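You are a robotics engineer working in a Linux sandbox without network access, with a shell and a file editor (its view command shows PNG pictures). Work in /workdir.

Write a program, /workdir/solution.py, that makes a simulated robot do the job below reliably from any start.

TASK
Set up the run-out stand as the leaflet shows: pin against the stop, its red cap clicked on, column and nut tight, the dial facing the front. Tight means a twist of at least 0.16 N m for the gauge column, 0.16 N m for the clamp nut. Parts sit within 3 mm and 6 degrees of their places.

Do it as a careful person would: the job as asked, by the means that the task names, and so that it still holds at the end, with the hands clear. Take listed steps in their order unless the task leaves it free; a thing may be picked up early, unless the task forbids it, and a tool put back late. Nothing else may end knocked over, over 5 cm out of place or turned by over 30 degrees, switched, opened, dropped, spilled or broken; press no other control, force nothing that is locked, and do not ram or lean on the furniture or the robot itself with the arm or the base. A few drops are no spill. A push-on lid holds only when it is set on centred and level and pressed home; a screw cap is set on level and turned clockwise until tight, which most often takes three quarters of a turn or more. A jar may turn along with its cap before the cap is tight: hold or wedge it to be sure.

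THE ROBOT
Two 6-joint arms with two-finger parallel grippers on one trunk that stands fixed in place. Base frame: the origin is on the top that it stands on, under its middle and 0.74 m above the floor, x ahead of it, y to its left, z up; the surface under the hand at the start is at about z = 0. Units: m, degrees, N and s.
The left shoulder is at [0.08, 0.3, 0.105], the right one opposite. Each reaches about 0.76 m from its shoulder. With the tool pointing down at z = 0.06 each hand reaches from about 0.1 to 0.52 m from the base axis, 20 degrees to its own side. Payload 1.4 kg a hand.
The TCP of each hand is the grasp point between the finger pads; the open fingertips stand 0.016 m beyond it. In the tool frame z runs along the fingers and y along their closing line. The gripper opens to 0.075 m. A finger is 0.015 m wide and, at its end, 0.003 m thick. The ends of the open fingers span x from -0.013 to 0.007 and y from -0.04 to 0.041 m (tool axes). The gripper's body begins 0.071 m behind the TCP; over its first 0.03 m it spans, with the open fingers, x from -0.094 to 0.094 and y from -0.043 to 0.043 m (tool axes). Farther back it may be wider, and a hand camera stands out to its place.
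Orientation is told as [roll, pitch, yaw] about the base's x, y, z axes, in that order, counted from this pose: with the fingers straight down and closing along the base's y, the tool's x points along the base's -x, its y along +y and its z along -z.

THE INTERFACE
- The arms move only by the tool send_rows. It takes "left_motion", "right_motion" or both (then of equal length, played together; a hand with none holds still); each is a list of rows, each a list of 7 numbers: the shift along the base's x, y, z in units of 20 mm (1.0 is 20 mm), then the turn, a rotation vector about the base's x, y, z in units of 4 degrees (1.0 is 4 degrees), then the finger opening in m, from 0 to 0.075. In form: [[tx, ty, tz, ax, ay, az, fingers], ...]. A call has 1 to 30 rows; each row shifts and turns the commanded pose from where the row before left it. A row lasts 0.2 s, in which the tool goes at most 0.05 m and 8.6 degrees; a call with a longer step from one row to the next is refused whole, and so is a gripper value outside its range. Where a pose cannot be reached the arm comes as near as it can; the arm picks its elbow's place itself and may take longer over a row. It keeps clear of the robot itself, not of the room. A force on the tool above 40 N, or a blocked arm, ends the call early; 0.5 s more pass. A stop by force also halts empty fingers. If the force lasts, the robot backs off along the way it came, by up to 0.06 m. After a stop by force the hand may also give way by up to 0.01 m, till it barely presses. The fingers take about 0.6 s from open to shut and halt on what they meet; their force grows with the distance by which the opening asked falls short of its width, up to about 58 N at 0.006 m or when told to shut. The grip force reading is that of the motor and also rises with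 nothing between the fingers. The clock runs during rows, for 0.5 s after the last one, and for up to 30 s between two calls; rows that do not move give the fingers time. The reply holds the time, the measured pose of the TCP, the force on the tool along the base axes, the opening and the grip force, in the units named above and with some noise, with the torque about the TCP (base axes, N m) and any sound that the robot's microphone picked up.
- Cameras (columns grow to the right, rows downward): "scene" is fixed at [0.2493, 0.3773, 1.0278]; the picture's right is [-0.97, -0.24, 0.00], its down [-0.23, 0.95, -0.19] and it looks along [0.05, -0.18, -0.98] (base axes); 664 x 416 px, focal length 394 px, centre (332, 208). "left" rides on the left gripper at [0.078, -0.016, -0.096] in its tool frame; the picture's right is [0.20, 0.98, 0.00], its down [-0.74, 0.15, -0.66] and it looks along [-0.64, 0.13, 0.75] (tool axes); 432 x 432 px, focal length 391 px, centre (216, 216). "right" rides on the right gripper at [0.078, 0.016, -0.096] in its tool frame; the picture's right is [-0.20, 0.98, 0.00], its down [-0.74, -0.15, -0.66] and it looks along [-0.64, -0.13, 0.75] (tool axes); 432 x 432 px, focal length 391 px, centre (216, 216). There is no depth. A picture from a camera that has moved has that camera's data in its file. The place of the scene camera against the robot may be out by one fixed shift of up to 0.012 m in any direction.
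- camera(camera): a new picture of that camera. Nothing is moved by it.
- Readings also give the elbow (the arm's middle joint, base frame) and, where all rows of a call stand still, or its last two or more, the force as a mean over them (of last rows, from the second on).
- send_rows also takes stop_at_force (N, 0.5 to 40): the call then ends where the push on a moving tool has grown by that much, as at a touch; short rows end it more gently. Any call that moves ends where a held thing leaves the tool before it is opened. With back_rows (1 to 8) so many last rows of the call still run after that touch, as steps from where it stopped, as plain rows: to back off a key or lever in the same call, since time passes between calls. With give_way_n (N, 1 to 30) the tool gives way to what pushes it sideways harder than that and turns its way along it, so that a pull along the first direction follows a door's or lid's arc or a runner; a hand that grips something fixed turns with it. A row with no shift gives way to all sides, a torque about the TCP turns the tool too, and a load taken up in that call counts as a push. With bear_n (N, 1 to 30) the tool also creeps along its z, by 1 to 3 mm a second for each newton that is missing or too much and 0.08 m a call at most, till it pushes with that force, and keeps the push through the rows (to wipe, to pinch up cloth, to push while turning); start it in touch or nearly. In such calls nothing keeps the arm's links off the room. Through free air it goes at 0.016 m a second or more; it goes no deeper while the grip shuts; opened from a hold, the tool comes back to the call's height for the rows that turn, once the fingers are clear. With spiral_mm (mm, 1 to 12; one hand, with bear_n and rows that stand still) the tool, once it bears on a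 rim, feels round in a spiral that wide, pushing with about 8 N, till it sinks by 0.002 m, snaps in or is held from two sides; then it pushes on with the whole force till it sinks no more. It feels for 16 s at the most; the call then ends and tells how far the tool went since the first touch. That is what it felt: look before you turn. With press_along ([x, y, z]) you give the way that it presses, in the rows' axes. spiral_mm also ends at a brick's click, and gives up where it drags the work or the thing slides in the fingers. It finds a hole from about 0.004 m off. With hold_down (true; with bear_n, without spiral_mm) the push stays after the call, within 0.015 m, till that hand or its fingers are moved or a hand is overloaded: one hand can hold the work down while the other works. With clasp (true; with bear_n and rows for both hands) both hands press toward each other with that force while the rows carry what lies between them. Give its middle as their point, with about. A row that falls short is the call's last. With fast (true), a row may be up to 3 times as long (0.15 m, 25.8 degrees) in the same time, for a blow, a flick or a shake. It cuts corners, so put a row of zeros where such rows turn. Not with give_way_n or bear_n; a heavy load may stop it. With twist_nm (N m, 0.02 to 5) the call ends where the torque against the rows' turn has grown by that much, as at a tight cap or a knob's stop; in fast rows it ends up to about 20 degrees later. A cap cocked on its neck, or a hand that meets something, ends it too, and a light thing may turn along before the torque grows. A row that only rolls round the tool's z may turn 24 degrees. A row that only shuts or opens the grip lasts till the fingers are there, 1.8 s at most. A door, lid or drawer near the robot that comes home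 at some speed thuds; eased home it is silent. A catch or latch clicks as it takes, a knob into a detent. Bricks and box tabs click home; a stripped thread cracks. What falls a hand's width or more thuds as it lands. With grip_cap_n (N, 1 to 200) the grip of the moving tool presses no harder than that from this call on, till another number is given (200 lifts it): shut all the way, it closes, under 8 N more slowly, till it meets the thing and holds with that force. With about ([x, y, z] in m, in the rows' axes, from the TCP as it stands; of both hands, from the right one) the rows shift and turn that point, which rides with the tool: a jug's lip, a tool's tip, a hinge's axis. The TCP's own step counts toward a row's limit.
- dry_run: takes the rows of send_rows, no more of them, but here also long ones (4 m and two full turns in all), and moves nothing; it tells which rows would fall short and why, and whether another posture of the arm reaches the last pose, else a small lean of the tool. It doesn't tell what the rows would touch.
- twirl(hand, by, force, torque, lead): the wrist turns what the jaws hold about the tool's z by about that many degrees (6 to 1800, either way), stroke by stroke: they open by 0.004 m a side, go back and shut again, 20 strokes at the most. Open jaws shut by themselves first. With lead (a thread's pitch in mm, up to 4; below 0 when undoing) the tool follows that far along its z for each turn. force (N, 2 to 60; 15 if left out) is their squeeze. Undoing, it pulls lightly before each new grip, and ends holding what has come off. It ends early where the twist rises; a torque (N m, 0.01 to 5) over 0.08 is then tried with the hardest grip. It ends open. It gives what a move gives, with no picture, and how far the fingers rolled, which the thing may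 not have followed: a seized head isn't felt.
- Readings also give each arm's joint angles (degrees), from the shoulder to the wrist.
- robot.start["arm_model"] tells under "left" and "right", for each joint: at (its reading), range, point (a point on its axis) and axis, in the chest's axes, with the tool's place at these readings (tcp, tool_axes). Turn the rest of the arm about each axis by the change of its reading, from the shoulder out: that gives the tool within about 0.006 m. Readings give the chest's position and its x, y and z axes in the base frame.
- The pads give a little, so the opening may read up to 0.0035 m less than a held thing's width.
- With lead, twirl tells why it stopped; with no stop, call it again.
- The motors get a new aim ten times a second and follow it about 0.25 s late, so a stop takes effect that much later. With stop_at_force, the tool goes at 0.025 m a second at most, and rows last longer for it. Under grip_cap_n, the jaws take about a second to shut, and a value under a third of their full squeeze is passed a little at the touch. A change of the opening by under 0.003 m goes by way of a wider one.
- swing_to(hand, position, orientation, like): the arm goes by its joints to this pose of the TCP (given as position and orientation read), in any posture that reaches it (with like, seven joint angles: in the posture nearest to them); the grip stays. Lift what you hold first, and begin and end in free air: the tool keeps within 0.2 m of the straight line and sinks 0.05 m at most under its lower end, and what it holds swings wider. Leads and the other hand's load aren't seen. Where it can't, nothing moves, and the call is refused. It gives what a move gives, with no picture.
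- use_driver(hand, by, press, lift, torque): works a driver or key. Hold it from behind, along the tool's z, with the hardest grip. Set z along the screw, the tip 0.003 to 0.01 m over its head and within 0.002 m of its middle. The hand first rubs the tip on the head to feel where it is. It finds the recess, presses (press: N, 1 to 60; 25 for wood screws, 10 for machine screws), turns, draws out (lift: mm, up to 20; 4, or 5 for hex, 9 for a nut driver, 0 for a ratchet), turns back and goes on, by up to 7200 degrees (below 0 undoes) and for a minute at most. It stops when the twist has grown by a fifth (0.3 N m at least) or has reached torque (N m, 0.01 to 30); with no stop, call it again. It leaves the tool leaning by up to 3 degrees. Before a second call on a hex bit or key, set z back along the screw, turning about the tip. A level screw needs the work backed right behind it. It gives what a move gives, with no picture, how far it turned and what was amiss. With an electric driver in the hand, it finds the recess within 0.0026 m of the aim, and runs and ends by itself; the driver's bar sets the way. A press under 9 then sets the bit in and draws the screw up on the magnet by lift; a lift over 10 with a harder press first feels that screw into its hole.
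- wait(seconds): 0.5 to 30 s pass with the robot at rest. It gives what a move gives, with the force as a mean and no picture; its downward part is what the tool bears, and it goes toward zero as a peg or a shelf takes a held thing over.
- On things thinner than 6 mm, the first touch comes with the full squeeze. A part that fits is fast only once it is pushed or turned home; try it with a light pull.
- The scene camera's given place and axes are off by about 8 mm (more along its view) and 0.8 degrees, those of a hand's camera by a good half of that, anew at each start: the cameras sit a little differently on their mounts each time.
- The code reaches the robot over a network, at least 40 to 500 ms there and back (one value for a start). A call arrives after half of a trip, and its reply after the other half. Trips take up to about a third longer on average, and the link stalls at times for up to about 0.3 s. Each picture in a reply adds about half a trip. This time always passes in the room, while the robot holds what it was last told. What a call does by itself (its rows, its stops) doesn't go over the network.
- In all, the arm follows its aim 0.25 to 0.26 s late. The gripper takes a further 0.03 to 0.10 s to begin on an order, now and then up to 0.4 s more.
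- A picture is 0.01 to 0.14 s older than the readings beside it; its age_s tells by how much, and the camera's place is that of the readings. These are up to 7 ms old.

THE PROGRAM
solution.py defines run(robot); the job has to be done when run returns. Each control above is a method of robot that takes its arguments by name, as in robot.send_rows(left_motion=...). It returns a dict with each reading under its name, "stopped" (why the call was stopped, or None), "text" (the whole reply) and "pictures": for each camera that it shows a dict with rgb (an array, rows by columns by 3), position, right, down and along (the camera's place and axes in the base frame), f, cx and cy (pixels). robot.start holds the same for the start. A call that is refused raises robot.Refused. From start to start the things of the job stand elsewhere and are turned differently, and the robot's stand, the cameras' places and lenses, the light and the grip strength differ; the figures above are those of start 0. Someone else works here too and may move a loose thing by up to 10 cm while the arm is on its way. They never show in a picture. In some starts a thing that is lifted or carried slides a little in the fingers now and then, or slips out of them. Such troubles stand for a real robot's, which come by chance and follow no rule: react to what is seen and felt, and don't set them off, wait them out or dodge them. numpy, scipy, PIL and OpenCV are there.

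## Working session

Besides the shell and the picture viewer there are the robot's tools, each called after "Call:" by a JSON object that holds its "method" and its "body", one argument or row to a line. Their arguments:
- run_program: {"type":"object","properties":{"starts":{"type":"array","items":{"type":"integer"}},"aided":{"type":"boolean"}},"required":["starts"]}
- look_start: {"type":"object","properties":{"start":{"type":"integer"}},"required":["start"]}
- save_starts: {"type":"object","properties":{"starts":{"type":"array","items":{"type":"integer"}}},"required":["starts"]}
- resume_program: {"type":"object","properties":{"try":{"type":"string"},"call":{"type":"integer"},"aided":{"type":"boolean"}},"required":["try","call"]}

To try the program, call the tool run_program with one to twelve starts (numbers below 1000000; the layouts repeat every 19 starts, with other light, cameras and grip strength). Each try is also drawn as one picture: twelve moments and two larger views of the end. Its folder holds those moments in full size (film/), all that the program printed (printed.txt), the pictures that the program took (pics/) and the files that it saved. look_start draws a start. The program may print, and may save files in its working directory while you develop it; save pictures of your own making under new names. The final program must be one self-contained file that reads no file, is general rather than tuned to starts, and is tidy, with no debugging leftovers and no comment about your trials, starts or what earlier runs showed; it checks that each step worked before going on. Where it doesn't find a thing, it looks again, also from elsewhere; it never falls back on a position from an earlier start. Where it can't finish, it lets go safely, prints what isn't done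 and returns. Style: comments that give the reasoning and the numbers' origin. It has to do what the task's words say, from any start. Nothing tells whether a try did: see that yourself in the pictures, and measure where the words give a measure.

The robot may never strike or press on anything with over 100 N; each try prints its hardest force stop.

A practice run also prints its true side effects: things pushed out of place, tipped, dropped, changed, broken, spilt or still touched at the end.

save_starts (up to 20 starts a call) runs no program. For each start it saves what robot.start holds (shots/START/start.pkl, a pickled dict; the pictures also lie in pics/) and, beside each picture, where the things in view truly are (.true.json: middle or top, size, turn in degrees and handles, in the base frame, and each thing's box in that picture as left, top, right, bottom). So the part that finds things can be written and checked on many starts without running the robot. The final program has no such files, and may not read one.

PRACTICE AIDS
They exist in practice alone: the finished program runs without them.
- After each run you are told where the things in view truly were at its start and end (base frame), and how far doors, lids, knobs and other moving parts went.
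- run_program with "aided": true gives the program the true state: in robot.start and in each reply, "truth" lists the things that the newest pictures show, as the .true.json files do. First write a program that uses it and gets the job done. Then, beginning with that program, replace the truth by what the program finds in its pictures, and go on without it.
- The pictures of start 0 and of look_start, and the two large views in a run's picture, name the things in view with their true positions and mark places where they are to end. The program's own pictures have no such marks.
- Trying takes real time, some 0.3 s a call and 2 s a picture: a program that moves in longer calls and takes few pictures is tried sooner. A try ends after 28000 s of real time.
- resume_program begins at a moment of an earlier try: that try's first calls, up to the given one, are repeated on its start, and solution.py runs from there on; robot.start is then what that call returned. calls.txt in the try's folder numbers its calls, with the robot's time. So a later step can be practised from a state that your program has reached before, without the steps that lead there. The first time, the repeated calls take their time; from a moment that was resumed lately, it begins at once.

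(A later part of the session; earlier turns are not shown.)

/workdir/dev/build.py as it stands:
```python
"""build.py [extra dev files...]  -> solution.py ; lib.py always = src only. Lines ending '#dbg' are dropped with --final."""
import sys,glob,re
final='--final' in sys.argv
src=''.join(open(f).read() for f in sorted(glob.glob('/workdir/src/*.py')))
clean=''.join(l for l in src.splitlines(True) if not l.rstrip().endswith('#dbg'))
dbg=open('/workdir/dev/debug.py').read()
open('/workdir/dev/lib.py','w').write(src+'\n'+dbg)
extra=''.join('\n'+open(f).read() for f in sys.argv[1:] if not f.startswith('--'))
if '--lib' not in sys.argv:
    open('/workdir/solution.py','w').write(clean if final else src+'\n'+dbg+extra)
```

Call:
{"method": "run_program", "body": {
  "starts": [2001,72],
  "aided": true
}}

```text
start 2001: the program ran to its end; ended at 146 s after 68 calls; force stops 0; side effects: none; picture: runs/048_start2001/film.png
truly, at the start (base frame, m): stand base middle [0.318, 0.183, 0.016], turned -135.0 degrees; vee block middle [0.358, 0.395, 0.02], turned -108.0 degrees; vee block middle [0.441, 0.372, 0.02], turned -24.0 degrees; end stop middle [0.433, 0.53, 0.031], turned -110.0 degrees; stepped test pin middle [0.486, 0.24, 0.083], turned -144.0 degrees; guide rod middle [0.53, 0.272, 0.065], turned -144.0 degrees; height sleeve middle [0.238, -0.017, 0.025], turned -151.0 degrees; gauge arm middle [0.059, 0.104, 0.008], turned 109.0 degrees; dial gauge middle [0.587, 0.313, 0.061], turned -132.0 degrees; turning cap middle [0.121, 0.0, 0.009], turned -148.0 degrees; gauge column middle [0.316, 0.017, 0.045], turned -161.0 degrees; clamp nut middle [0.137, 0.19, 0.01], turned -135.0 degrees; marker pen middle [0.262, -0.346, 0.009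], turned -165.0 degrees; gauge holder middle [0.536, 0.276, 0.023], turned -144.0 degrees; leaflet middle [0.545, 0.007, 0.133], turned -126.0 degrees
truly, at the end (base frame, m): stand base middle [0.318, 0.183, 0.016], turned -135.0 degrees; vee block middle [0.358, 0.395, 0.02], turned -108.0 degrees; vee block middle [0.441, 0.372, 0.02], turned -24.0 degrees; end stop middle [0.433, 0.53, 0.031], turned -110.0 degrees; stepped test pin middle [0.486, 0.24, 0.083], turned -144.0 degrees; guide rod middle [0.53, 0.272, 0.065], turned -144.0 degrees; height sleeve middle [0.238, -0.017, 0.025], turned -151.0 degrees; gauge arm middle [0.059, 0.104, 0.008], turned 109.0 degrees; dial gauge middle [0.587, 0.313, 0.061], turned -132.0 degrees; turning cap middle [0.121, 0.0, 0.009], turned -148.0 degrees; gauge column middle [0.316, 0.017, 0.045], turned -161.0 degrees; clamp nut middle [0.137, 0.19, 0.01], turned -135.0 degrees; marker pen middle [0.262, -0.346, 0.009], turned -165.0 degrees; gauge holder middle [0.536, 0.276, 0.023], turned -144.0 degrees; worn wheel middle [-0.12, -0.474, 0.007], turned -135.0 degrees; leaflet middle [0.545, 0.007, 0.133], turned -126.0 degrees
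The stand is set up.

start 72: the program ran to its end; ended at 255 s after 140 calls; force stops 0; side effects: none; picture: runs/048_start72/film.png
truly, at the start (base frame, m): stand base middle [0.365, -0.149, 0.016], turned -48.0 degrees; vee block middle [0.213, -0.229, 0.02], turned -9.0 degrees; vee block middle [0.163, -0.124, 0.02], turned 76.0 degrees; end stop middle [0.049, -0.094, 0.031], turned -35.0 degrees; stepped test pin middle [0.232, 0.002, 0.083], turned -45.0 degrees; guide rod middle [0.194, 0.04, 0.065], turned -45.0 degrees; height sleeve middle [0.63, -0.307, 0.025], turned -66.0 degrees; gauge arm middle [0.438, -0.457, 0.008], turned -172.0 degrees; dial gauge middle [0.144, 0.09, 0.061], turned -33.0 degrees; turning cap middle [0.411, -0.339, 0.009], turned -65.0 degrees; clamp nut middle [0.466, -0.309, 0.01], turned -33.0 degrees; gauge holder middle [0.188, 0.046, 0.023], turned -45.0 degrees; leaflet middle [0.547, -0.034, 0.133], turned -45.0 degrees
truly, at the end (base frame, m): stand base middle [0.365, -0.149, 0.016], turned -48.0 degrees; vee block middle [0.213, -0.229, 0.02], turned -9.0 degrees; vee block middle [0.163, -0.124, 0.02], turned 76.0 degrees; end stop middle [0.049, -0.094, 0.031], turned -35.0 degrees; stepped test pin middle [0.232, 0.002, 0.083], turned -45.0 degrees; guide rod middle [0.194, 0.04, 0.065], turned -45.0 degrees; height sleeve middle [0.63, -0.307, 0.025], turned -66.0 degrees; gauge arm middle [0.438, -0.457, 0.008], turned -172.0 degrees; dial gauge middle [0.144, 0.09, 0.061], turned -33.0 degrees; turning cap middle [0.411, -0.339, 0.009], turned -65.0 degrees; gauge column middle [0.522, -0.219, 0.045], turned -48.0 degrees; clamp nut middle [0.466, -0.309, 0.01], turned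 -33.0 degrees; gauge holder middle [0.188, 0.046, 0.023], turned -45.0 degrees; insulating tape middle [0.057, 0.594, 0.01], turned -45.0 degrees; leaflet middle [0.547, -0.034, 0.133], turned -45.0 degrees
The stand is set up.
```

```bash
cd /workdir; python dev/build.py --final; python -m py_compile solution.py; grep -n -E "log\(|dbg|truth|0.64 \+" solution.py; wc -l solution.py; diff solution.py tmp/final_c.py; cp solution.py tmp/final_d.py
```

```text
839:        sharp = abs(np.log(tone[3:] / tone[:-3])) > 4 * self.FAINT
2057:                costs += 30 * length - 2 * np.log(min(grips, 6) + 0.001) + 6 * (1 - (gaps[i - 4] - gaps[i]) / 0.004)
2755 solution.py
1700,1703d1699
<         def keep_off(fit):
<             if thing.kind is HOLDER:    # the parts in it are not yet on the map, and the pin stands 158 mm high
<                 self.bench.unsure.fill(Shape().block((-88, -35, 0), (88, 35, 165)), fit.pose)
< 
1710d1705
<                 keep_off(fit)
1716d1710
<             keep_off(best)
1827a1822
>             bench.unsure.fill(Shape().block((-88, -35, 0), (88, 35, 165)), holder)
2357,2358c2352,2353
<                 near, self.exit = (shifted(home, (depth + gap) * way) for gap in (0.003, 0.008))
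<                 hand.settle(near, self.bench.hold[:3, 3])
---
>                 self.exit = shifted(home, (depth + 0.008) * way)
>                 hand.settle(shifted(home, (depth + 0.003) * way), self.bench.hold[:3, 3])
2363,2370c2358,2359
<                 self.capped = hand.snapped
<                 if not self.capped:
<                     hand.line(shifted(hand.tool, 0.004 * way))
<                     hand.line(near, 0.004)
<                     self.capped = hand.snapped
<                     if self.capped:     # it has snapped only as the push eased, and drawn the pin along
<                         self.slide(home, way, depth, 5, -0.003)
<                 if self.capped:
---
>                 if hand.snapped:
>                     self.capped = True
2371a2361
>                 hand.line(shifted(hand.tool, 0.004 * way))
```

Call:
{"method": "run_program", "body": {
  "starts": [2012,2013,2014,2015,2016,2017,2018,2019,2020,2021,2022,2023],
  "aided": false
}}

```text
start 2012: the program ran to its end; ended at 1270 s after 870 calls; force stops 0; side effects: none; picture: runs/049_start2012/film.png
truly, at the start (base frame, m): stand base middle [0.366, 0.15, 0.016], turned -131.0 degrees; vee block middle [0.455, 0.262, 0.02], turned -121.0 degrees; vee block middle [0.397, 0.388, 0.02], turned -76.0 degrees; end stop middle [0.56, 0.317, 0.031], turned -117.0 degrees; stepped test pin middle [0.564, 0.19, 0.083], turned -123.0 degrees; guide rod middle [0.594, 0.236, 0.065], turned -123.0 degrees; height sleeve middle [0.103, -0.017, 0.025], turned -125.0 degrees; gauge arm middle [0.146, 0.159, 0.008], turned 157.0 degrees; dial gauge middle [0.631, 0.294, 0.061], turned -111.0 degrees; turning cap middle [0.236, -0.061, 0.009], turned -99.0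 degrees; gauge column middle [0.414, -0.009, 0.045], turned -127.0 degrees; clamp nut middle [0.309, -0.045, 0.01], turned -172.0 degrees; marker pen middle [0.297, -0.382, 0.009], turned -165.0 degrees; gauge holder middle [0.598, 0.242, 0.023], turned -123.0 degrees; leaflet middle [0.577, -0.038, 0.133], turned -134.0 degrees
truly, at the end (base frame, m): stand base middle [0.366, 0.15, 0.016], turned -131.0 degrees; vee block middle [0.37, 0.206, 0.043], turned -131.0 degrees; vee block middle [0.311, 0.139, 0.043], turned -131.0 degrees; end stop middle [0.397, 0.236, 0.042], turned -41.0 degrees; stepped test pin middle [0.342, 0.174, 0.059], turned 139.0 degrees; guide rod middle [0.373, 0.145, 0.058], turned -144.0 degrees; height sleeve middle [0.4, 0.121, 0.065], turned -45.0 degrees; gauge arm middle [0.371, 0.146, 0.097], turned -132.0 degrees; dial gauge middle [0.341, 0.173, 0.12], turned -131.0 degrees; turning cap middle [0.295, 0.12, 0.059], turned 139.0 degrees; gauge column middle [0.399, 0.121, 0.068], turned -49.0 degrees; clamp nut middle [0.399, 0.121, 0.116], turned -179.0 degrees; marker pen middle [0.297, -0.382, 0.009], turned -165.0 degrees; worn wheel middle [-0.085, -0.509, 0.007], turned -135.0 degrees
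gauge column: tight with 0.38 N m after 4.1 turns
clamp nut: tight with 0.61 N m after 5.3 turns
The stand is set up.

start 2013: the program ran to its end; ended at 1520 s after 1000 calls; force stops 0; side effects: none; picture: runs/049_start2013/film.png
truly, at the start (base frame, m): stand base middle [0.341, 0.173, 0.016], turned -156.0 degrees; vee block middle [0.249, 0.325, 0.02], turned -117.0 degrees; vee block middle [0.312, 0.459, 0.02], turned -78.0 degrees; end stop middle [0.574, 0.47, 0.031], turned -152.0 degrees; stepped test pin middle [0.551, 0.248, 0.083], turned -143.0 degrees; guide rod middle [0.594, 0.28, 0.065], turned -143.0 degrees; height sleeve middle [0.084, 0.026, 0.025], turned -171.0 degrees; gauge arm middle [0.113, 0.188, 0.008], turned 152.0 degrees; dial gauge middle [0.65, 0.322, 0.061], turned -131.0 degrees; turning cap middle [0.135, -0.011, 0.009], turned -127.0 degrees; gauge column middle [0.223, 0.003, 0.045], turned -122.0 degrees; clamp nut middle [0.131, 0.111, 0.01], turned -151.0 degrees; marker pen middle [0.262, -0.346, 0.009], turned -165.0 degrees; gauge holder middle [0.6, 0.285, 0.023], turned -143.0 degrees; leaflet middle [0.571, 0.0, 0.133], turned -136.0 degrees
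truly, at the end (base frame, m): stand base middle [0.341, 0.173, 0.016], turned -156.0 degrees; vee block middle [0.369, 0.222, 0.043], turned -156.0 degrees; vee block middle [0.286, 0.186, 0.043], turned -156.0 degrees; end stop middle [0.405, 0.238, 0.042], turned -156.0 degrees; stepped test pin middle [0.329, 0.205, 0.059], turned 114.0 degrees; guide rod middle [0.344, 0.165, 0.058], turned 147.0 degrees; height sleeve middle [0.359, 0.133, 0.065], turned -41.0 degrees; gauge arm middle [0.344, 0.167, 0.097], turned -156.0 degrees; dial gauge middle [0.327, 0.204, 0.12], turned -157.0 degrees; turning cap middle [0.263, 0.176, 0.059], turned -66.0 degrees; gauge column middle [0.359, 0.133, 0.068], turned -52.0 degrees; clamp nut middle [0.359, 0.133, 0.116], turned -159.0 degrees; marker pen middle [0.262, -0.346, 0.009], turned -165.0 degrees; worn wheel middle [-0.12, -0.474, 0.007], turned -135.0 degrees
vee block: the vee block is not where it was
gauge column: tight with 0.36 N m after 4.1 turns
gauge arm: no grip on the gauge arm is within reach
gauge arm: no grip on the gauge arm is within reach
clamp nut: tight with 0.64 N m after 5.3 turns
The stand is set up.

start 2014: the program ran to its end; ended at 1418 s after 959 calls; force stops 0; side effects: none; picture: runs/049_start2014/film.png
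truly, at the start (base frame, m): stand base middle [0.325, 0.173, 0.016], turned -108.0 degrees; vee block middle [0.261, 0.344, 0.02], turned -147.0 degrees; vee block middle [0.321, 0.44, 0.02], turned -16.0 degrees; end stop middle [0.414, 0.373, 0.031], turned -122.0 degrees; stepped test pin middle [0.549, 0.313, 0.083], turned -104.0 degrees; guide rod middle [0.562, 0.365, 0.065], turned -104.0 degrees; height sleeve middle [0.261, -0.055, 0.025], turned -171.0 degrees; gauge arm middle [0.106, 0.077, 0.008], turned 132.0 degrees; dial gauge middle [0.578, 0.433, 0.061], turned -92.0 degrees; turning cap middle [0.144, 0.002, 0.009], turned -136.0 degrees; gauge column middle [0.226, 0.0, 0.045], turned -128.0 degrees; clamp nut middle [0.182, 0.055, 0.01], turned -149.0 degrees; gauge holder middle [0.564, 0.373, 0.023], turned -104.0 degrees; marker pen middle [0.262, -0.346, 0.009], turned -165.0 degrees; leaflet middle [0.605, 0.026, 0.133], turned -135.0 degrees
truly, at the end (base frame, m): stand base middle [0.325, 0.173, 0.016], turned -108.0 degrees; vee block middle [0.307, 0.227, 0.043], turned 72.0 degrees; vee block middle [0.279, 0.141, 0.043], turned -108.0 degrees; end stop middle [0.319, 0.264, 0.042], turned -108.0 degrees; stepped test pin middle [0.293, 0.186, 0.059], turned 162.0 degrees; guide rod middle [0.333, 0.171, 0.058], turned -120.0 degrees; height sleeve middle [0.367, 0.159, 0.065], turned -143.0 degrees; gauge arm middle [0.331, 0.172, 0.097], turned -109.0 degrees; dial gauge middle [0.293, 0.185, 0.12], turned -107.0 degrees; turning cap middle [0.271, 0.117, 0.059], turned 162.0 degrees; gauge column middle [0.367, 0.16, 0.068], turned -26.0 degrees; clamp nut middle [0.367, 0.16, 0.116], turned 152.0 degrees; marker pen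 middle [0.262, -0.346, 0.009], turned -165.0 degrees
gauge column: tight with 0.27 N m after 4.0 turns
clamp nut: tight with 0.60 N m after 5.3 turns
The stand is set up.

start 2015: the program ran to its end; ended at 1628 s after 993 calls; force stops 1, the hardest at 41 N; side effects: none; picture: runs/049_start2015/film.png
truly, at the start (base frame, m): stand base middle [0.304, 0.226, 0.016], turned -132.0 degrees; vee block middle [0.438, 0.302, 0.02], turned -143.0 degrees; vee block middle [0.29, 0.451, 0.02], turned -84.0 degrees; end stop middle [0.417, 0.392, 0.031], turned -128.0 degrees; stepped test pin middle [0.523, 0.309, 0.083], turned -135.0 degrees; guide rod middle [0.561, 0.347, 0.065], turned -135.0 degrees; height sleeve middle [0.241, -0.025, 0.025], turned -153.0 degrees; gauge arm middle [0.031, 0.122, 0.008], turned 100.0 degrees; dial gauge middle [0.611, 0.396, 0.061], turned -123.0 degrees; turning cap middle [0.116, 0.044, 0.009], turned -108.0 degrees; gauge column middle [0.311, 0.04, 0.045], turned -113.0 degrees; clamp nut middle [0.164, 0.109, 0.01], turned -122.0 degrees; marker pen middle [0.262, -0.346, 0.009], turned -165.0 degrees; leaflet middle [0.509, -0.039, 0.133], turned -130.0 degrees
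truly, at the end (base frame, m): stand base middle [0.304, 0.226, 0.016], turned -132.0 degrees; vee block middle [0.309, 0.282, 0.043], turned -132.0 degrees; vee block middle [0.249, 0.215, 0.043], turned -132.0 degrees; end stop middle [0.336, 0.312, 0.042], turned -132.0 degrees; stepped test pin middle [0.281, 0.25, 0.059], turned -42.0 degrees; guide rod middle [0.31, 0.22, 0.058], turned 170.0 degrees; height sleeve middle [0.337, 0.196, 0.065], turned -122.0 degrees; gauge arm middle [0.309, 0.222, 0.097], turned -132.0 degrees; dial gauge middle [0.279, 0.249, 0.12], turned -131.0 degrees; turning cap middle [0.233, 0.197, 0.059], turned -42.0 degrees; gauge column middle [0.337, 0.196, 0.068], turned -50.0 degrees; clamp nut middle [0.337, 0.196, 0.116], turned -116.0 degrees; marker pen middle [0.262, -0.346, 0.009], turned -165.0 degrees; worn wheel middle [-0.12, -0.474, 0.007], turned -135.0 degrees; leaflet middle [0.509, -0.039, 0.133], turned -130.0 degrees
test pin: the part has slipped out of the fingers
red cap: the arm cannot bring the red cap to its place
red cap: the arm cannot bring the red cap to its place
gauge column: tight with 0.26 N m after 4.2 turns
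clamp nut: tight with 0.74 N m after 5.3 turns
The stand is set up.

start 2016: the program ran to its end; ended at 1762 s after 1018 calls; force stops 0; side effects: none; picture: runs/049_start2016/film.png
truly, at the start (base frame, m): stand base middle [0.321, 0.173, 0.016], turned -112.0 degrees; vee block middle [0.295, 0.39, 0.02], turned -127.0 degrees; vee block middle [0.341, 0.502, 0.02], turned -85.0 degrees; end stop middle [0.427, 0.51, 0.031], turned -93.0 degrees; stepped test pin middle [0.563, 0.254, 0.083], turned -125.0 degrees; guide rod middle [0.594, 0.298, 0.065], turned -125.0 degrees; height sleeve middle [0.114, 0.053, 0.025], turned -108.0 degrees; gauge arm middle [0.128, 0.182, 0.008], turned 127.0 degrees; dial gauge middle [0.634, 0.355, 0.061], turned -113.0 degrees; turning cap middle [0.053, 0.107, 0.009], turned -169.0 degrees; gauge column middle [0.296, -0.023, 0.045], turned -130.0 degrees; clamp nut middle [0.159, 0.108, 0.01], turned -159.0 degrees; marker pen middle [0.262, -0.346, 0.009], turned -165.0 degrees; gauge holder middle [0.599, 0.304, 0.023], turned -125.0 degrees; leaflet middle [0.583, 0.024, 0.133], turned -141.0 degrees
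truly, at the end (base frame, m): stand base middle [0.321, 0.173, 0.016], turned -112.0 degrees; vee block middle [0.306, 0.228, 0.043], turned -112.0 degrees; vee block middle [0.272, 0.144, 0.043], turned 68.0 degrees; end stop middle [0.32, 0.265, 0.042], turned -22.0 degrees; stepped test pin middle [0.29, 0.188, 0.059], turned 158.0 degrees; guide rod middle [0.328, 0.17, 0.058], turned -144.0 degrees; height sleeve middle [0.362, 0.157, 0.065], turned -56.0 degrees; gauge arm middle [0.326, 0.171, 0.097], turned -112.0 degrees; dial gauge middle [0.288, 0.186, 0.12], turned -112.0 degrees; turning cap middle [0.263, 0.121, 0.059], turned -22.0 degrees; gauge column middle [0.361, 0.157, 0.068], turned -150.0 degrees; clamp nut middle [0.361, 0.157, 0.116], turned 123.0 degrees; marker pen middle [0.262, -0.346, 0.009], turned -165.0 degrees; worn wheel middle [-0.12, -0.474, 0.007], turned -135.0 degrees
test pin: the test pin is not where it was
gauge column: tight with 0.31 N m after 4.1 turns
clamp nut: tight with 0.51 N m after 5.3 turns
The stand is set up.

start 2017: the program ran to its end; ended at 1380 s after 886 calls; force stops 0; side effects: none; picture: runs/049_start2017/film.png
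truly, at the start (base frame, m): stand base middle [0.289, 0.195, 0.016], turned -125.0 degrees; vee block middle [0.429, 0.274, 0.02], turned -160.0 degrees; vee block middle [0.425, 0.417, 0.02], turned -39.0 degrees; end stop middle [0.43, 0.537, 0.031], turned -159.0 degrees; stepped test pin middle [0.467, 0.15, 0.083], turned -124.0 degrees; guide rod middle [0.497, 0.195, 0.065], turned -124.0 degrees; height sleeve middle [0.339, -0.036, 0.025], turned -122.0 degrees; gauge arm middle [0.074, 0.136, 0.008], turned 105.0 degrees; dial gauge middle [0.536, 0.253, 0.061], turned -112.0 degrees; turning cap middle [0.217, -0.037, 0.009], turned -152.0 degrees; gauge column middle [0.381, 0.006, 0.045], turned -119.0 degrees; clamp nut middle [0.222, 0.041, 0.01], turned -145.0 degrees; marker pen middle [0.262, -0.346, 0.009], turned -165.0 degrees; gauge holder middle [0.502, 0.201, 0.023], turned -124.0 degrees; leaflet middle [0.562, -0.004, 0.133], turned -133.0 degrees
truly, at the end (base frame, m): stand base middle [0.289, 0.195, 0.016], turned -125.0 degrees; vee block middle [0.287, 0.251, 0.043], turned -125.0 degrees; vee block middle [0.235, 0.178, 0.043], turned 55.0 degrees; end stop middle [0.31, 0.284, 0.042], turned -125.0 degrees; stepped test pin middle [0.262, 0.216, 0.059], turned 145.0 degrees; guide rod middle [0.295, 0.19, 0.058], turned -139.0 degrees; height sleeve middle [0.325, 0.169, 0.065], turned -97.0 degrees; gauge arm middle [0.294, 0.191, 0.097], turned -126.0 degrees; dial gauge middle [0.262, 0.215, 0.12], turned -125.0 degrees; turning cap middle [0.221, 0.158, 0.059], turned 145.0 degrees; gauge column middle [0.325, 0.169, 0.068], turned -49.0 degrees; clamp nut middle [0.325, 0.169, 0.116], turned -146.0 degrees; marker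 pen middle [0.262, -0.346, 0.009], turned -165.0 degrees; gauge holder middle [0.502, 0.202, 0.023], turned -124.0 degrees
gauge column: tight with 0.33 N m after 4.0 turns
gauge arm: the gauge arm is not where it was
clamp nut: tight with 0.67 N m after 5.3 turns
The stand is set up.

start 2018: the program ran to its end; ended at 1224 s after 900 calls; force stops 0; side effects: none; picture: runs/049_start2018/film.png
truly, at the start (base frame, m): stand base middle [0.321, 0.165, 0.016], turned -128.0 degrees; vee block middle [0.281, 0.332, 0.02], turned -121.0 degrees; vee block middle [0.391, 0.454, 0.02], turned -89.0 degrees; end stop middle [0.327, 0.469, 0.031], turned -139.0 degrees; stepped test pin middle [0.489, 0.29, 0.083], turned -128.0 degrees; guide rod middle [0.522, 0.333, 0.065], turned -128.0 degrees; height sleeve middle [0.249, -0.042, 0.025], turned -105.0 degrees; gauge arm middle [0.1, 0.095, 0.008], turned 161.0 degrees; dial gauge middle [0.564, 0.389, 0.061], turned -116.0 degrees; turning cap middle [0.137, -0.024, 0.009], turned -145.0 degrees; gauge column middle [0.347, -0.008, 0.045], turned -114.0 degrees; clamp nut middle [0.22, 0.041, 0.01], turned -124.0 degrees; marker pen middle [0.262, -0.346, 0.009], turned -165.0 degrees; leaflet middle [0.583, 0.031, 0.133], turned -133.0 degrees; gauge holder middle [0.526, 0.34, 0.023], turned -128.0 degrees
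truly, at the end (base frame, m): stand base middle [0.321, 0.165, 0.016], turned -128.0 degrees; vee block middle [0.323, 0.222, 0.043], turned -128.0 degrees; vee block middle [0.267, 0.151, 0.043], turned -128.0 degrees; end stop middle [0.347, 0.253, 0.042], turned 142.0 degrees; stepped test pin middle [0.296, 0.188, 0.059], turned -38.0 degrees; guide rod middle [0.328, 0.16, 0.058], turned -161.0 degrees; height sleeve middle [0.356, 0.138, 0.065], turned -69.0 degrees; gauge arm middle [0.326, 0.161, 0.097], turned -127.0 degrees; dial gauge middle [0.293, 0.186, 0.12], turned -129.0 degrees; turning cap middle [0.252, 0.131, 0.059], turned 142.0 degrees; gauge column middle [0.356, 0.138, 0.068], turned 41.0 degrees; clamp nut middle [0.356, 0.138, 0.116], turned -98.0 degrees; marker pen middle [0.262, -0.346, 0.009], turned -165.0 degrees
red cap: the arm cannot bring the red cap to its place
red cap: the arm cannot bring the red cap to its place
gauge column: tight with 0.32 N m after 4.0 turns
clamp nut: tight with 0.52 N m after 5.3 turns
The stand is set up.

start 2019: the program ran to its end; ended at 1533 s after 1083 calls; force stops 0; side effects: none; picture: runs/049_start2019/film.png
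truly, at the start (base frame, m): stand base middle [0.29, 0.202, 0.016], turned -147.0 degrees; vee block middle [0.287, 0.384, 0.02], turned -120.0 degrees; vee block middle [0.462, 0.384, 0.02], turned -15.0 degrees; end stop middle [0.528, 0.363, 0.031], turned -129.0 degrees; stepped test pin middle [0.522, 0.225, 0.083], turned -144.0 degrees; guide rod middle [0.566, 0.257, 0.065], turned -144.0 degrees; height sleeve middle [0.312, -0.07, 0.025], turned -104.0 degrees; gauge arm middle [0.09, 0.109, 0.008], turned 121.0 degrees; dial gauge middle [0.622, 0.298, 0.061], turned -132.0 degrees; turning cap middle [0.171, -0.033, 0.009], turned -168.0 degrees; gauge column middle [0.287, -0.019, 0.045], turned -143.0 degrees; clamp nut middle [0.191, 0.064, 0.01], turned -167.0 degrees; marker pen middle [0.262, -0.346, 0.009], turned -165.0 degrees; gauge holder middle [0.572, 0.262, 0.023], turned -144.0 degrees; leaflet middle [0.58, 0.002, 0.133], turned -137.0 degrees
truly, at the end (base frame, m): stand base middle [0.29, 0.202, 0.016], turned -147.0 degrees; vee block middle [0.309, 0.255, 0.043], turned -147.0 degrees; vee block middle [0.234, 0.205, 0.043], turned 33.0 degrees; end stop middle [0.343, 0.277, 0.042], turned -147.0 degrees; stepped test pin middle [0.274, 0.231, 0.059], turned -57.0 degrees; guide rod middle [0.295, 0.195, 0.058], turned -179.0 degrees; height sleeve middle [0.315, 0.165, 0.065], turned -85.0 degrees; gauge arm middle [0.294, 0.197, 0.097], turned -148.0 degrees; dial gauge middle [0.273, 0.231, 0.12], turned -146.0 degrees; turning cap middle [0.214, 0.192, 0.059], turned -57.0 degrees; gauge column middle [0.314, 0.165, 0.068], turned -155.0 degrees; clamp nut middle [0.314, 0.165, 0.116], turned -173.0 degrees; marker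 pen middle [0.262, -0.346, 0.009], turned -165.0 degrees; worn wheel middle [-0.12, -0.474, 0.007], turned -135.0 degrees
vee block: the vee block is not where it was
red cap: the part has slipped out of the fingers
red cap: the red cap is not where it was
gauge column: tight with 0.37 N m after 4.0 turns
clamp nut: tight with 0.57 N m after 5.3 turns
dial gauge: the dial gauge does not sit right
The stand is set up.

start 2020: the program ran to its end; ended at 2145 s after 1082 calls; force stops 0; side effects: none; picture: runs/049_start2020/film.png
truly, at the start (base frame, m): stand base middle [0.318, 0.183, 0.016], turned -135.0 degrees; vee block middle [0.358, 0.395, 0.02], turned -108.0 degrees; vee block middle [0.441, 0.372, 0.02], turned -24.0 degrees; end stop middle [0.433, 0.53, 0.031], turned -110.0 degrees; stepped test pin middle [0.486, 0.24, 0.083], turned -144.0 degrees; guide rod middle [0.53, 0.272, 0.065], turned -144.0 degrees; height sleeve middle [0.238, -0.017, 0.025], turned -151.0 degrees; gauge arm middle [0.059, 0.104, 0.008], turned 109.0 degrees; dial gauge middle [0.587, 0.313, 0.061], turned -132.0 degrees; turning cap middle [0.121, 0.0, 0.009], turned -148.0 degrees; gauge column middle [0.316, 0.017, 0.045], turned -161.0 degrees; clamp nut middle [0.137, 0.19, 0.01], turned -135.0 degrees; marker pen middle [0.262, -0.346, 0.009], turned -165.0 degrees; gauge holder middle [0.536, 0.276, 0.023], turned -144.0 degrees; leaflet middle [0.545, 0.007, 0.133], turned -126.0 degrees
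truly, at the end (base frame, m): stand base middle [0.318, 0.183, 0.016], turned -135.0 degrees; vee block middle [0.325, 0.239, 0.043], turned -135.0 degrees; vee block middle [0.262, 0.175, 0.043], turned 45.0 degrees; end stop middle [0.353, 0.268, 0.042], turned -135.0 degrees; stepped test pin middle [0.295, 0.209, 0.059], turned 135.0 degrees; guide rod middle [0.362, 0.202, 0.07], turned 179.0 degrees; height sleeve middle [0.349, 0.152, 0.065], turned -119.0 degrees; gauge arm middle [0.059, 0.104, 0.008], turned 109.0 degrees; dial gauge middle [0.587, 0.313, 0.061], turned -132.0 degrees; turning cap middle [0.245, 0.158, 0.059], turned 135.0 degrees; gauge column middle [0.349, 0.152, 0.068], turned -41.0 degrees; clamp nut middle [0.137, 0.19, 0.01], turned -135.0 degrees; marker pen middle [0.262, -0.346, 0.009], turned -165.0 degrees; gauge holder middle [0.536, 0.277, 0.023], turned -144.0 degrees
gauge column: tight with 0.33 N m after 4.0 turns
guide rod: the part has slipped out of the fingers
guide rod: the guide rod is not to be found
guide rod: the guide rod is not where it was
guide rod: the guide rod is not to be found
guide rod: the guide rod is not where it was
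guide rod: the guide rod is not to be found
guide rod: the guide rod is not where it was
guide rod: the guide rod is not to be found
guide rod: the guide rod is not where it was
gave up on the guide rod
Not in place: guide rod, gauge arm, clamp nut, dial gauge

start 2021: the program ran to its end; ended at 1370 s after 1005 calls; force stops 0; side effects: none; picture: runs/049_start2021/film.png
truly, at the start (base frame, m): stand base middle [0.355, 0.121, 0.016], turned -148.0 degrees; vee block middle [0.224, 0.319, 0.02], turned -102.0 degrees; vee block middle [0.372, 0.367, 0.02], turned -53.0 degrees; end stop middle [0.509, 0.429, 0.031], turned -153.0 degrees; stepped test pin middle [0.471, 0.259, 0.083], turned -157.0 degrees; guide rod middle [0.521, 0.28, 0.065], turned -157.0 degrees; height sleeve middle [0.309, -0.127, 0.025], turned -173.0 degrees; gauge arm middle [0.059, 0.143, 0.008], turned 163.0 degrees; dial gauge middle [0.585, 0.307, 0.061], turned -145.0 degrees; turning cap middle [0.131, -0.074, 0.009], turned -110.0 degrees; gauge column middle [0.28, -0.075, 0.045], turned -155.0 degrees; clamp nut middle [0.212, 0.025, 0.01], turned -174.0 degrees; marker pen middle [0.262, -0.417, 0.009], turned -165.0 degrees; leaflet middle [0.545, -0.013, 0.133], turned -132.0 degrees; gauge holder middle [0.528, 0.283, 0.023], turned -157.0 degrees
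truly, at the end (base frame, m): stand base middle [0.355, 0.121, 0.016], turned -148.0 degrees; vee block middle [0.299, 0.126, 0.043], turned -148.0 degrees; vee block middle [0.375, 0.174, 0.043], turned 32.0 degrees; end stop middle [0.409, 0.195, 0.042], turned 122.0 degrees; stepped test pin middle [0.339, 0.151, 0.059], turned 122.0 degrees; guide rod middle [0.359, 0.114, 0.058], turned 154.0 degrees; height sleeve middle [0.378, 0.084, 0.065], turned -170.0 degrees; gauge arm middle [0.358, 0.116, 0.097], turned -148.0 degrees; dial gauge middle [0.337, 0.15, 0.12], turned -148.0 degrees; turning cap middle [0.278, 0.113, 0.059], turned 122.0 degrees; gauge column middle [0.378, 0.084, 0.068], turned -77.0 degrees; clamp nut middle [0.378, 0.084, 0.116], turned 147.0 degrees; marker pen middle [0.262, -0.417, 0.009], turned -165.0 degrees; gauge holder middle [0.528, 0.284, 0.023], turned -157.0 degrees; worn wheel middle [-0.12, -0.544, 0.007], turned -135.0 degrees; leaflet middle [0.545, -0.013, 0.133], turned -132.0 degrees
gauge column: tight with 0.36 N m after 4.0 turns
gauge arm: no grip on the gauge arm is within reach
gauge arm: no grip on the gauge arm is within reach
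clamp nut: tight with 0.67 N m after 5.3 turns
dial gauge: the dial gauge does not sit right
The stand is set up.

start 2022: the program ran to its end; ended at 1610 s after 988 calls; force stops 0; side effects: none; picture: runs/049_start2022/film.png
truly, at the start (base frame, m): stand base middle [0.286, 0.224, 0.016], turned -164.0 degrees; vee block middle [0.346, 0.391, 0.02], turned -127.0 degrees; vee block middle [0.412, 0.459, 0.02], turned -57.0 degrees; end stop middle [0.51, 0.487, 0.031], turned -158.0 degrees; stepped test pin middle [0.483, 0.314, 0.083], turned -164.0 degrees; guide rod middle [0.535, 0.33, 0.065], turned -164.0 degrees; height sleeve middle [0.141, -0.058, 0.025], turned -101.0 degrees; gauge arm middle [0.075, 0.106, 0.008], turned 146.0 degrees; dial gauge middle [0.602, 0.349, 0.061], turned -152.0 degrees; turning cap middle [0.225, 0.009, 0.009], turned -154.0 degrees; gauge column middle [0.336, 0.059, 0.045], turned -111.0 degrees; clamp nut middle [0.178, 0.071, 0.01], turned -134.0 degrees; marker pen middle [0.262, -0.346, 0.009], turned -165.0 degrees; leaflet middle [0.55, 0.029, 0.133], turned -124.0 degrees
truly, at the end (base frame, m): stand base middle [0.286, 0.224, 0.016], turned -164.0 degrees; vee block middle [0.32, 0.269, 0.043], turned -164.0 degrees; vee block middle [0.234, 0.244, 0.043], turned 16.0 degrees; end stop middle [0.359, 0.28, 0.042], turned -164.0 degrees; stepped test pin middle [0.279, 0.257, 0.059], turned -74.0 degrees; guide rod middle [0.288, 0.216, 0.058], turned 118.0 degrees; height sleeve middle [0.298, 0.181, 0.065], turned -55.0 degrees; gauge arm middle [0.288, 0.218, 0.097], turned -164.0 degrees; dial gauge middle [0.277, 0.257, 0.12], turned -164.0 degrees; turning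 cap middle [0.211, 0.238, 0.059], turned 106.0 degrees; gauge column middle [0.298, 0.181, 0.068], turned 9.0 degrees; clamp nut middle [0.298, 0.181, 0.116], turned -143.0 degrees; marker pen middle [0.262, -0.346, 0.009], turned -165.0 degrees; worn wheel middle [-0.12, -0.474, 0.007], turned -135.0 degrees; gauge holder middle [0.542, 0.332, 0.023], turned -164.0 degrees; leaflet middle [0.55, 0.029, 0.133], turned -124.0 degrees
gauge column: tight with 0.33 N m after 4.0 turns
clamp nut: tight with 0.61 N m after 5.3 turns
dial gauge: the dial gauge does not sit right
The stand is set up.

start 2023: the program ran to its end; ended at 2179 s after 1276 calls; force stops 0; side effects: none; picture: runs/049_start2023/film.png
truly, at the start (base frame, m): stand base middle [0.3, 0.216, 0.016], turned -126.0 degrees; vee block middle [0.23, 0.381, 0.02], turned -141.0 degrees; vee block middle [0.388, 0.418, 0.02], turned -69.0 degrees; end stop middle [0.426, 0.537, 0.031], turned -125.0 degrees; stepped test pin middle [0.492, 0.25, 0.083], turned -132.0 degrees; guide rod middle [0.528, 0.29, 0.065], turned -132.0 degrees; height sleeve middle [0.193, -0.042, 0.025], turned -126.0 degrees; gauge arm middle [0.084, 0.164, 0.008], turned 143.0 degrees; dial gauge middle [0.575, 0.342, 0.061], turned -120.0 degrees; turning cap middle [0.166, 0.017, 0.009], turned -125.0 degrees; gauge column middle [0.243, 0.037, 0.045], turned -155.0 degrees; clamp nut middle [0.149, 0.091, 0.01], turned -144.0 degrees; marker pen middle [0.262, -0.346, 0.009], turned -165.0 degrees; leaflet middle [0.497, 0.012, 0.133], turned -127.0 degrees
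truly, at the end (base frame, m): stand base middle [0.3, 0.216, 0.016], turned -126.0 degrees; vee block middle [0.3, 0.272, 0.043], turned -126.0 degrees; vee block middle [0.247, 0.2, 0.043], turned -126.0 degrees; end stop middle [0.324, 0.304, 0.042], turned -126.0 degrees; stepped test pin middle [0.275, 0.238, 0.059], turned 144.0 degrees; guide rod middle [0.307, 0.211, 0.058], turned -162.0 degrees; height sleeve middle [0.336, 0.189, 0.065], turned -90.0 degrees; gauge arm middle [0.306, 0.212, 0.097], turned -127.0 degrees; dial gauge middle [0.273, 0.237, 0.12], turned -126.0 degrees; turning cap middle [0.232, 0.18, 0.059], turned 144.0 degrees; gauge column middle [0.336, 0.19, 0.068], turned -69.0 degrees; clamp nut middle [0.336, 0.19, 0.116], turned -145.0 degrees; marker pen middle [0.262, -0.346, 0.009], turned -165.0 degrees; leaflet middle [0.497, 0.012, 0.133], turned -127.0 degrees; gauge holder middle [0.533, 0.296, 0.023], turned -132.0 degrees; worn wheel middle [-0.12, -0.474, 0.007], turned -135.0 degrees
gauge column: tight with 0.30 N m after 4.1 turns
clamp nut: tight with 0.57 N m after 5.3 turns
dial gauge: the part has slipped out of the fingers
dial gauge: the dial gauge is not to be found
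dial gauge: the dial gauge is not where it was
dial gauge: the dial gauge is not to be found
dial gauge: the dial gauge is not where it was
dial gauge: the dial gauge is not to be found
dial gauge: the dial gauge is not where it was
The stand is set up.
```

```bash
cd /workdir; cat tmp/ends.py; cat runs/049_start2023/printed.txt; ls runs/049_start2020 runs/049_start2020/film; cmp solution.py tmp/final_d.py && echo same
```

```text
import sys; sys.path.insert(0,'../dev')
from lib import *
E={2000:((290,202,-147),[(309,254,43),(234,205,43),(343,276,42),(273,231,59),(213,192,59),(314,165,68),(315,165,65),(295,195,58),(294,197,97),(314,165,116),(272,230,120)]),
2002:((355,121,-148),[(375,174,43),(299,126,43),(409,195,42),(339,151,59),(278,113,59),(378,84,68),(378,84,65),(359,115,58),(359,117,97),(378,84,116),(338,151,120)]),
2003:((286,224,-164),[(320,269,43),(234,244,43),(358,280,42),(278,257,59),(209,237,59),(298,181,68),(298,181,65),(288,216,58),(287,218,97),(298,181,116),(277,257,120)]),
2004:((300,216,-126),[(300,272,43),(247,200,43),(324,304,42),(275,238,59),(232,180,59),(336,190,68),(336,189,65),(307,211,58),(306,212,97),(336,190,116),(273,237,120)]),
2005:((393,-176,-67),[(344,-148,43),(379,-231,43),(328,-111,42),(361,-187,59),(389,-253,59),None,None,None,(399,-174,97),(433,-159,116),(361,-189,120)]),
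2006:((302,205,-110),[(286,259,43),(254,174,43),(299,296,42),(271,218,59),(246,151,59),(343,190,68),(343,189,65),(309,202,58),(308,203,97),(343,190,116),(270,217,120)]),
2007:((292,118,-130),[(296,174,43),(238,105,43),(322,205,42),(268,141,59),(222,87,59),(326,89,68),(326,89,65),(299,112,58),(298,114,97),(326,89,116),(267,141,120)]),
2008:((302,180,-126),[(301,236,43),(249,163,43),(325,268,42),(276,201,59),(234,143,59),(338,154,68),(338,154,65),(309,175,58),(307,176,97),(338,154,116),(275,199,120)]),
2009:((358,-204,-34),[(302,-206,43),(377,-257,43),(269,-184,42),(338,-230,59),(397,-270,59),(383,-167,68),(383,-167,65),(363,-197,58),(362,-198,97),(383,-167,116),(339,-231,120)]),
2010:((365,-149,-48),[(310,-138,43),(370,-205,43),(283,-108,42),(338,-170,59),(387,-222,59),None,None,None,(370,-144,97),(398,-119,116),(339,-172,120)]),
2011:((286,222,-134),[(293,278,43),(231,213,43),(321,307,42),(264,248,59),(214,196,59),(318,192,68),(318,191,65),(292,216,58),(291,218,97),(318,192,116),(262,246,120)])}
print([k.name.split()[-1] for k,_ in STEPS])
for s,((x,y,a),L) in E.items():
    P=frame(about(Z,a),[x/1e3,y/1e3,0])
    print(s,[None if c is None else round(float(np.linalg.norm(apply(inv(P),np.array(c)/1e3)-apply(seat,k.middle))*1e3),1) for (k,seat),c in zip(STEPS,L)], 'pin x', ((apply(inv(P),np.array(L[3])/1e3)-apply(STEPS[3][1],PIN.middle))*1e3).round(1), 'cap-pin %.1f'%np.linalg.norm(np.subtract(L[3],L[4])))
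gauge column: tight with 0.30 N m after 4.1 turns
clamp nut: tight with 0.57 N m after 5.3 turns
dial gauge: the part has slipped out of the fingers
dial gauge: the dial gauge is not to be found
dial gauge: the dial gauge is not where it was
dial gauge: the dial gauge is not to be found
dial gauge: the dial gauge is not where it was
dial gauge: the dial gauge is not to be found
dial gauge: the dial gauge is not where it was
The stand is set up.
runs/049_start2020:
calls.txt
film
film.png
pics
printed.txt
solution.py

runs/049_start2020/film:
00_0s.png
01_43s.png
02_169s.png
03_263s.png
04_360s.png
05_614s.png
06_763s.png
07_914s.png
08_1128s.png
09_1396s.png
10_1936s.png
11_2145s.png
same
```

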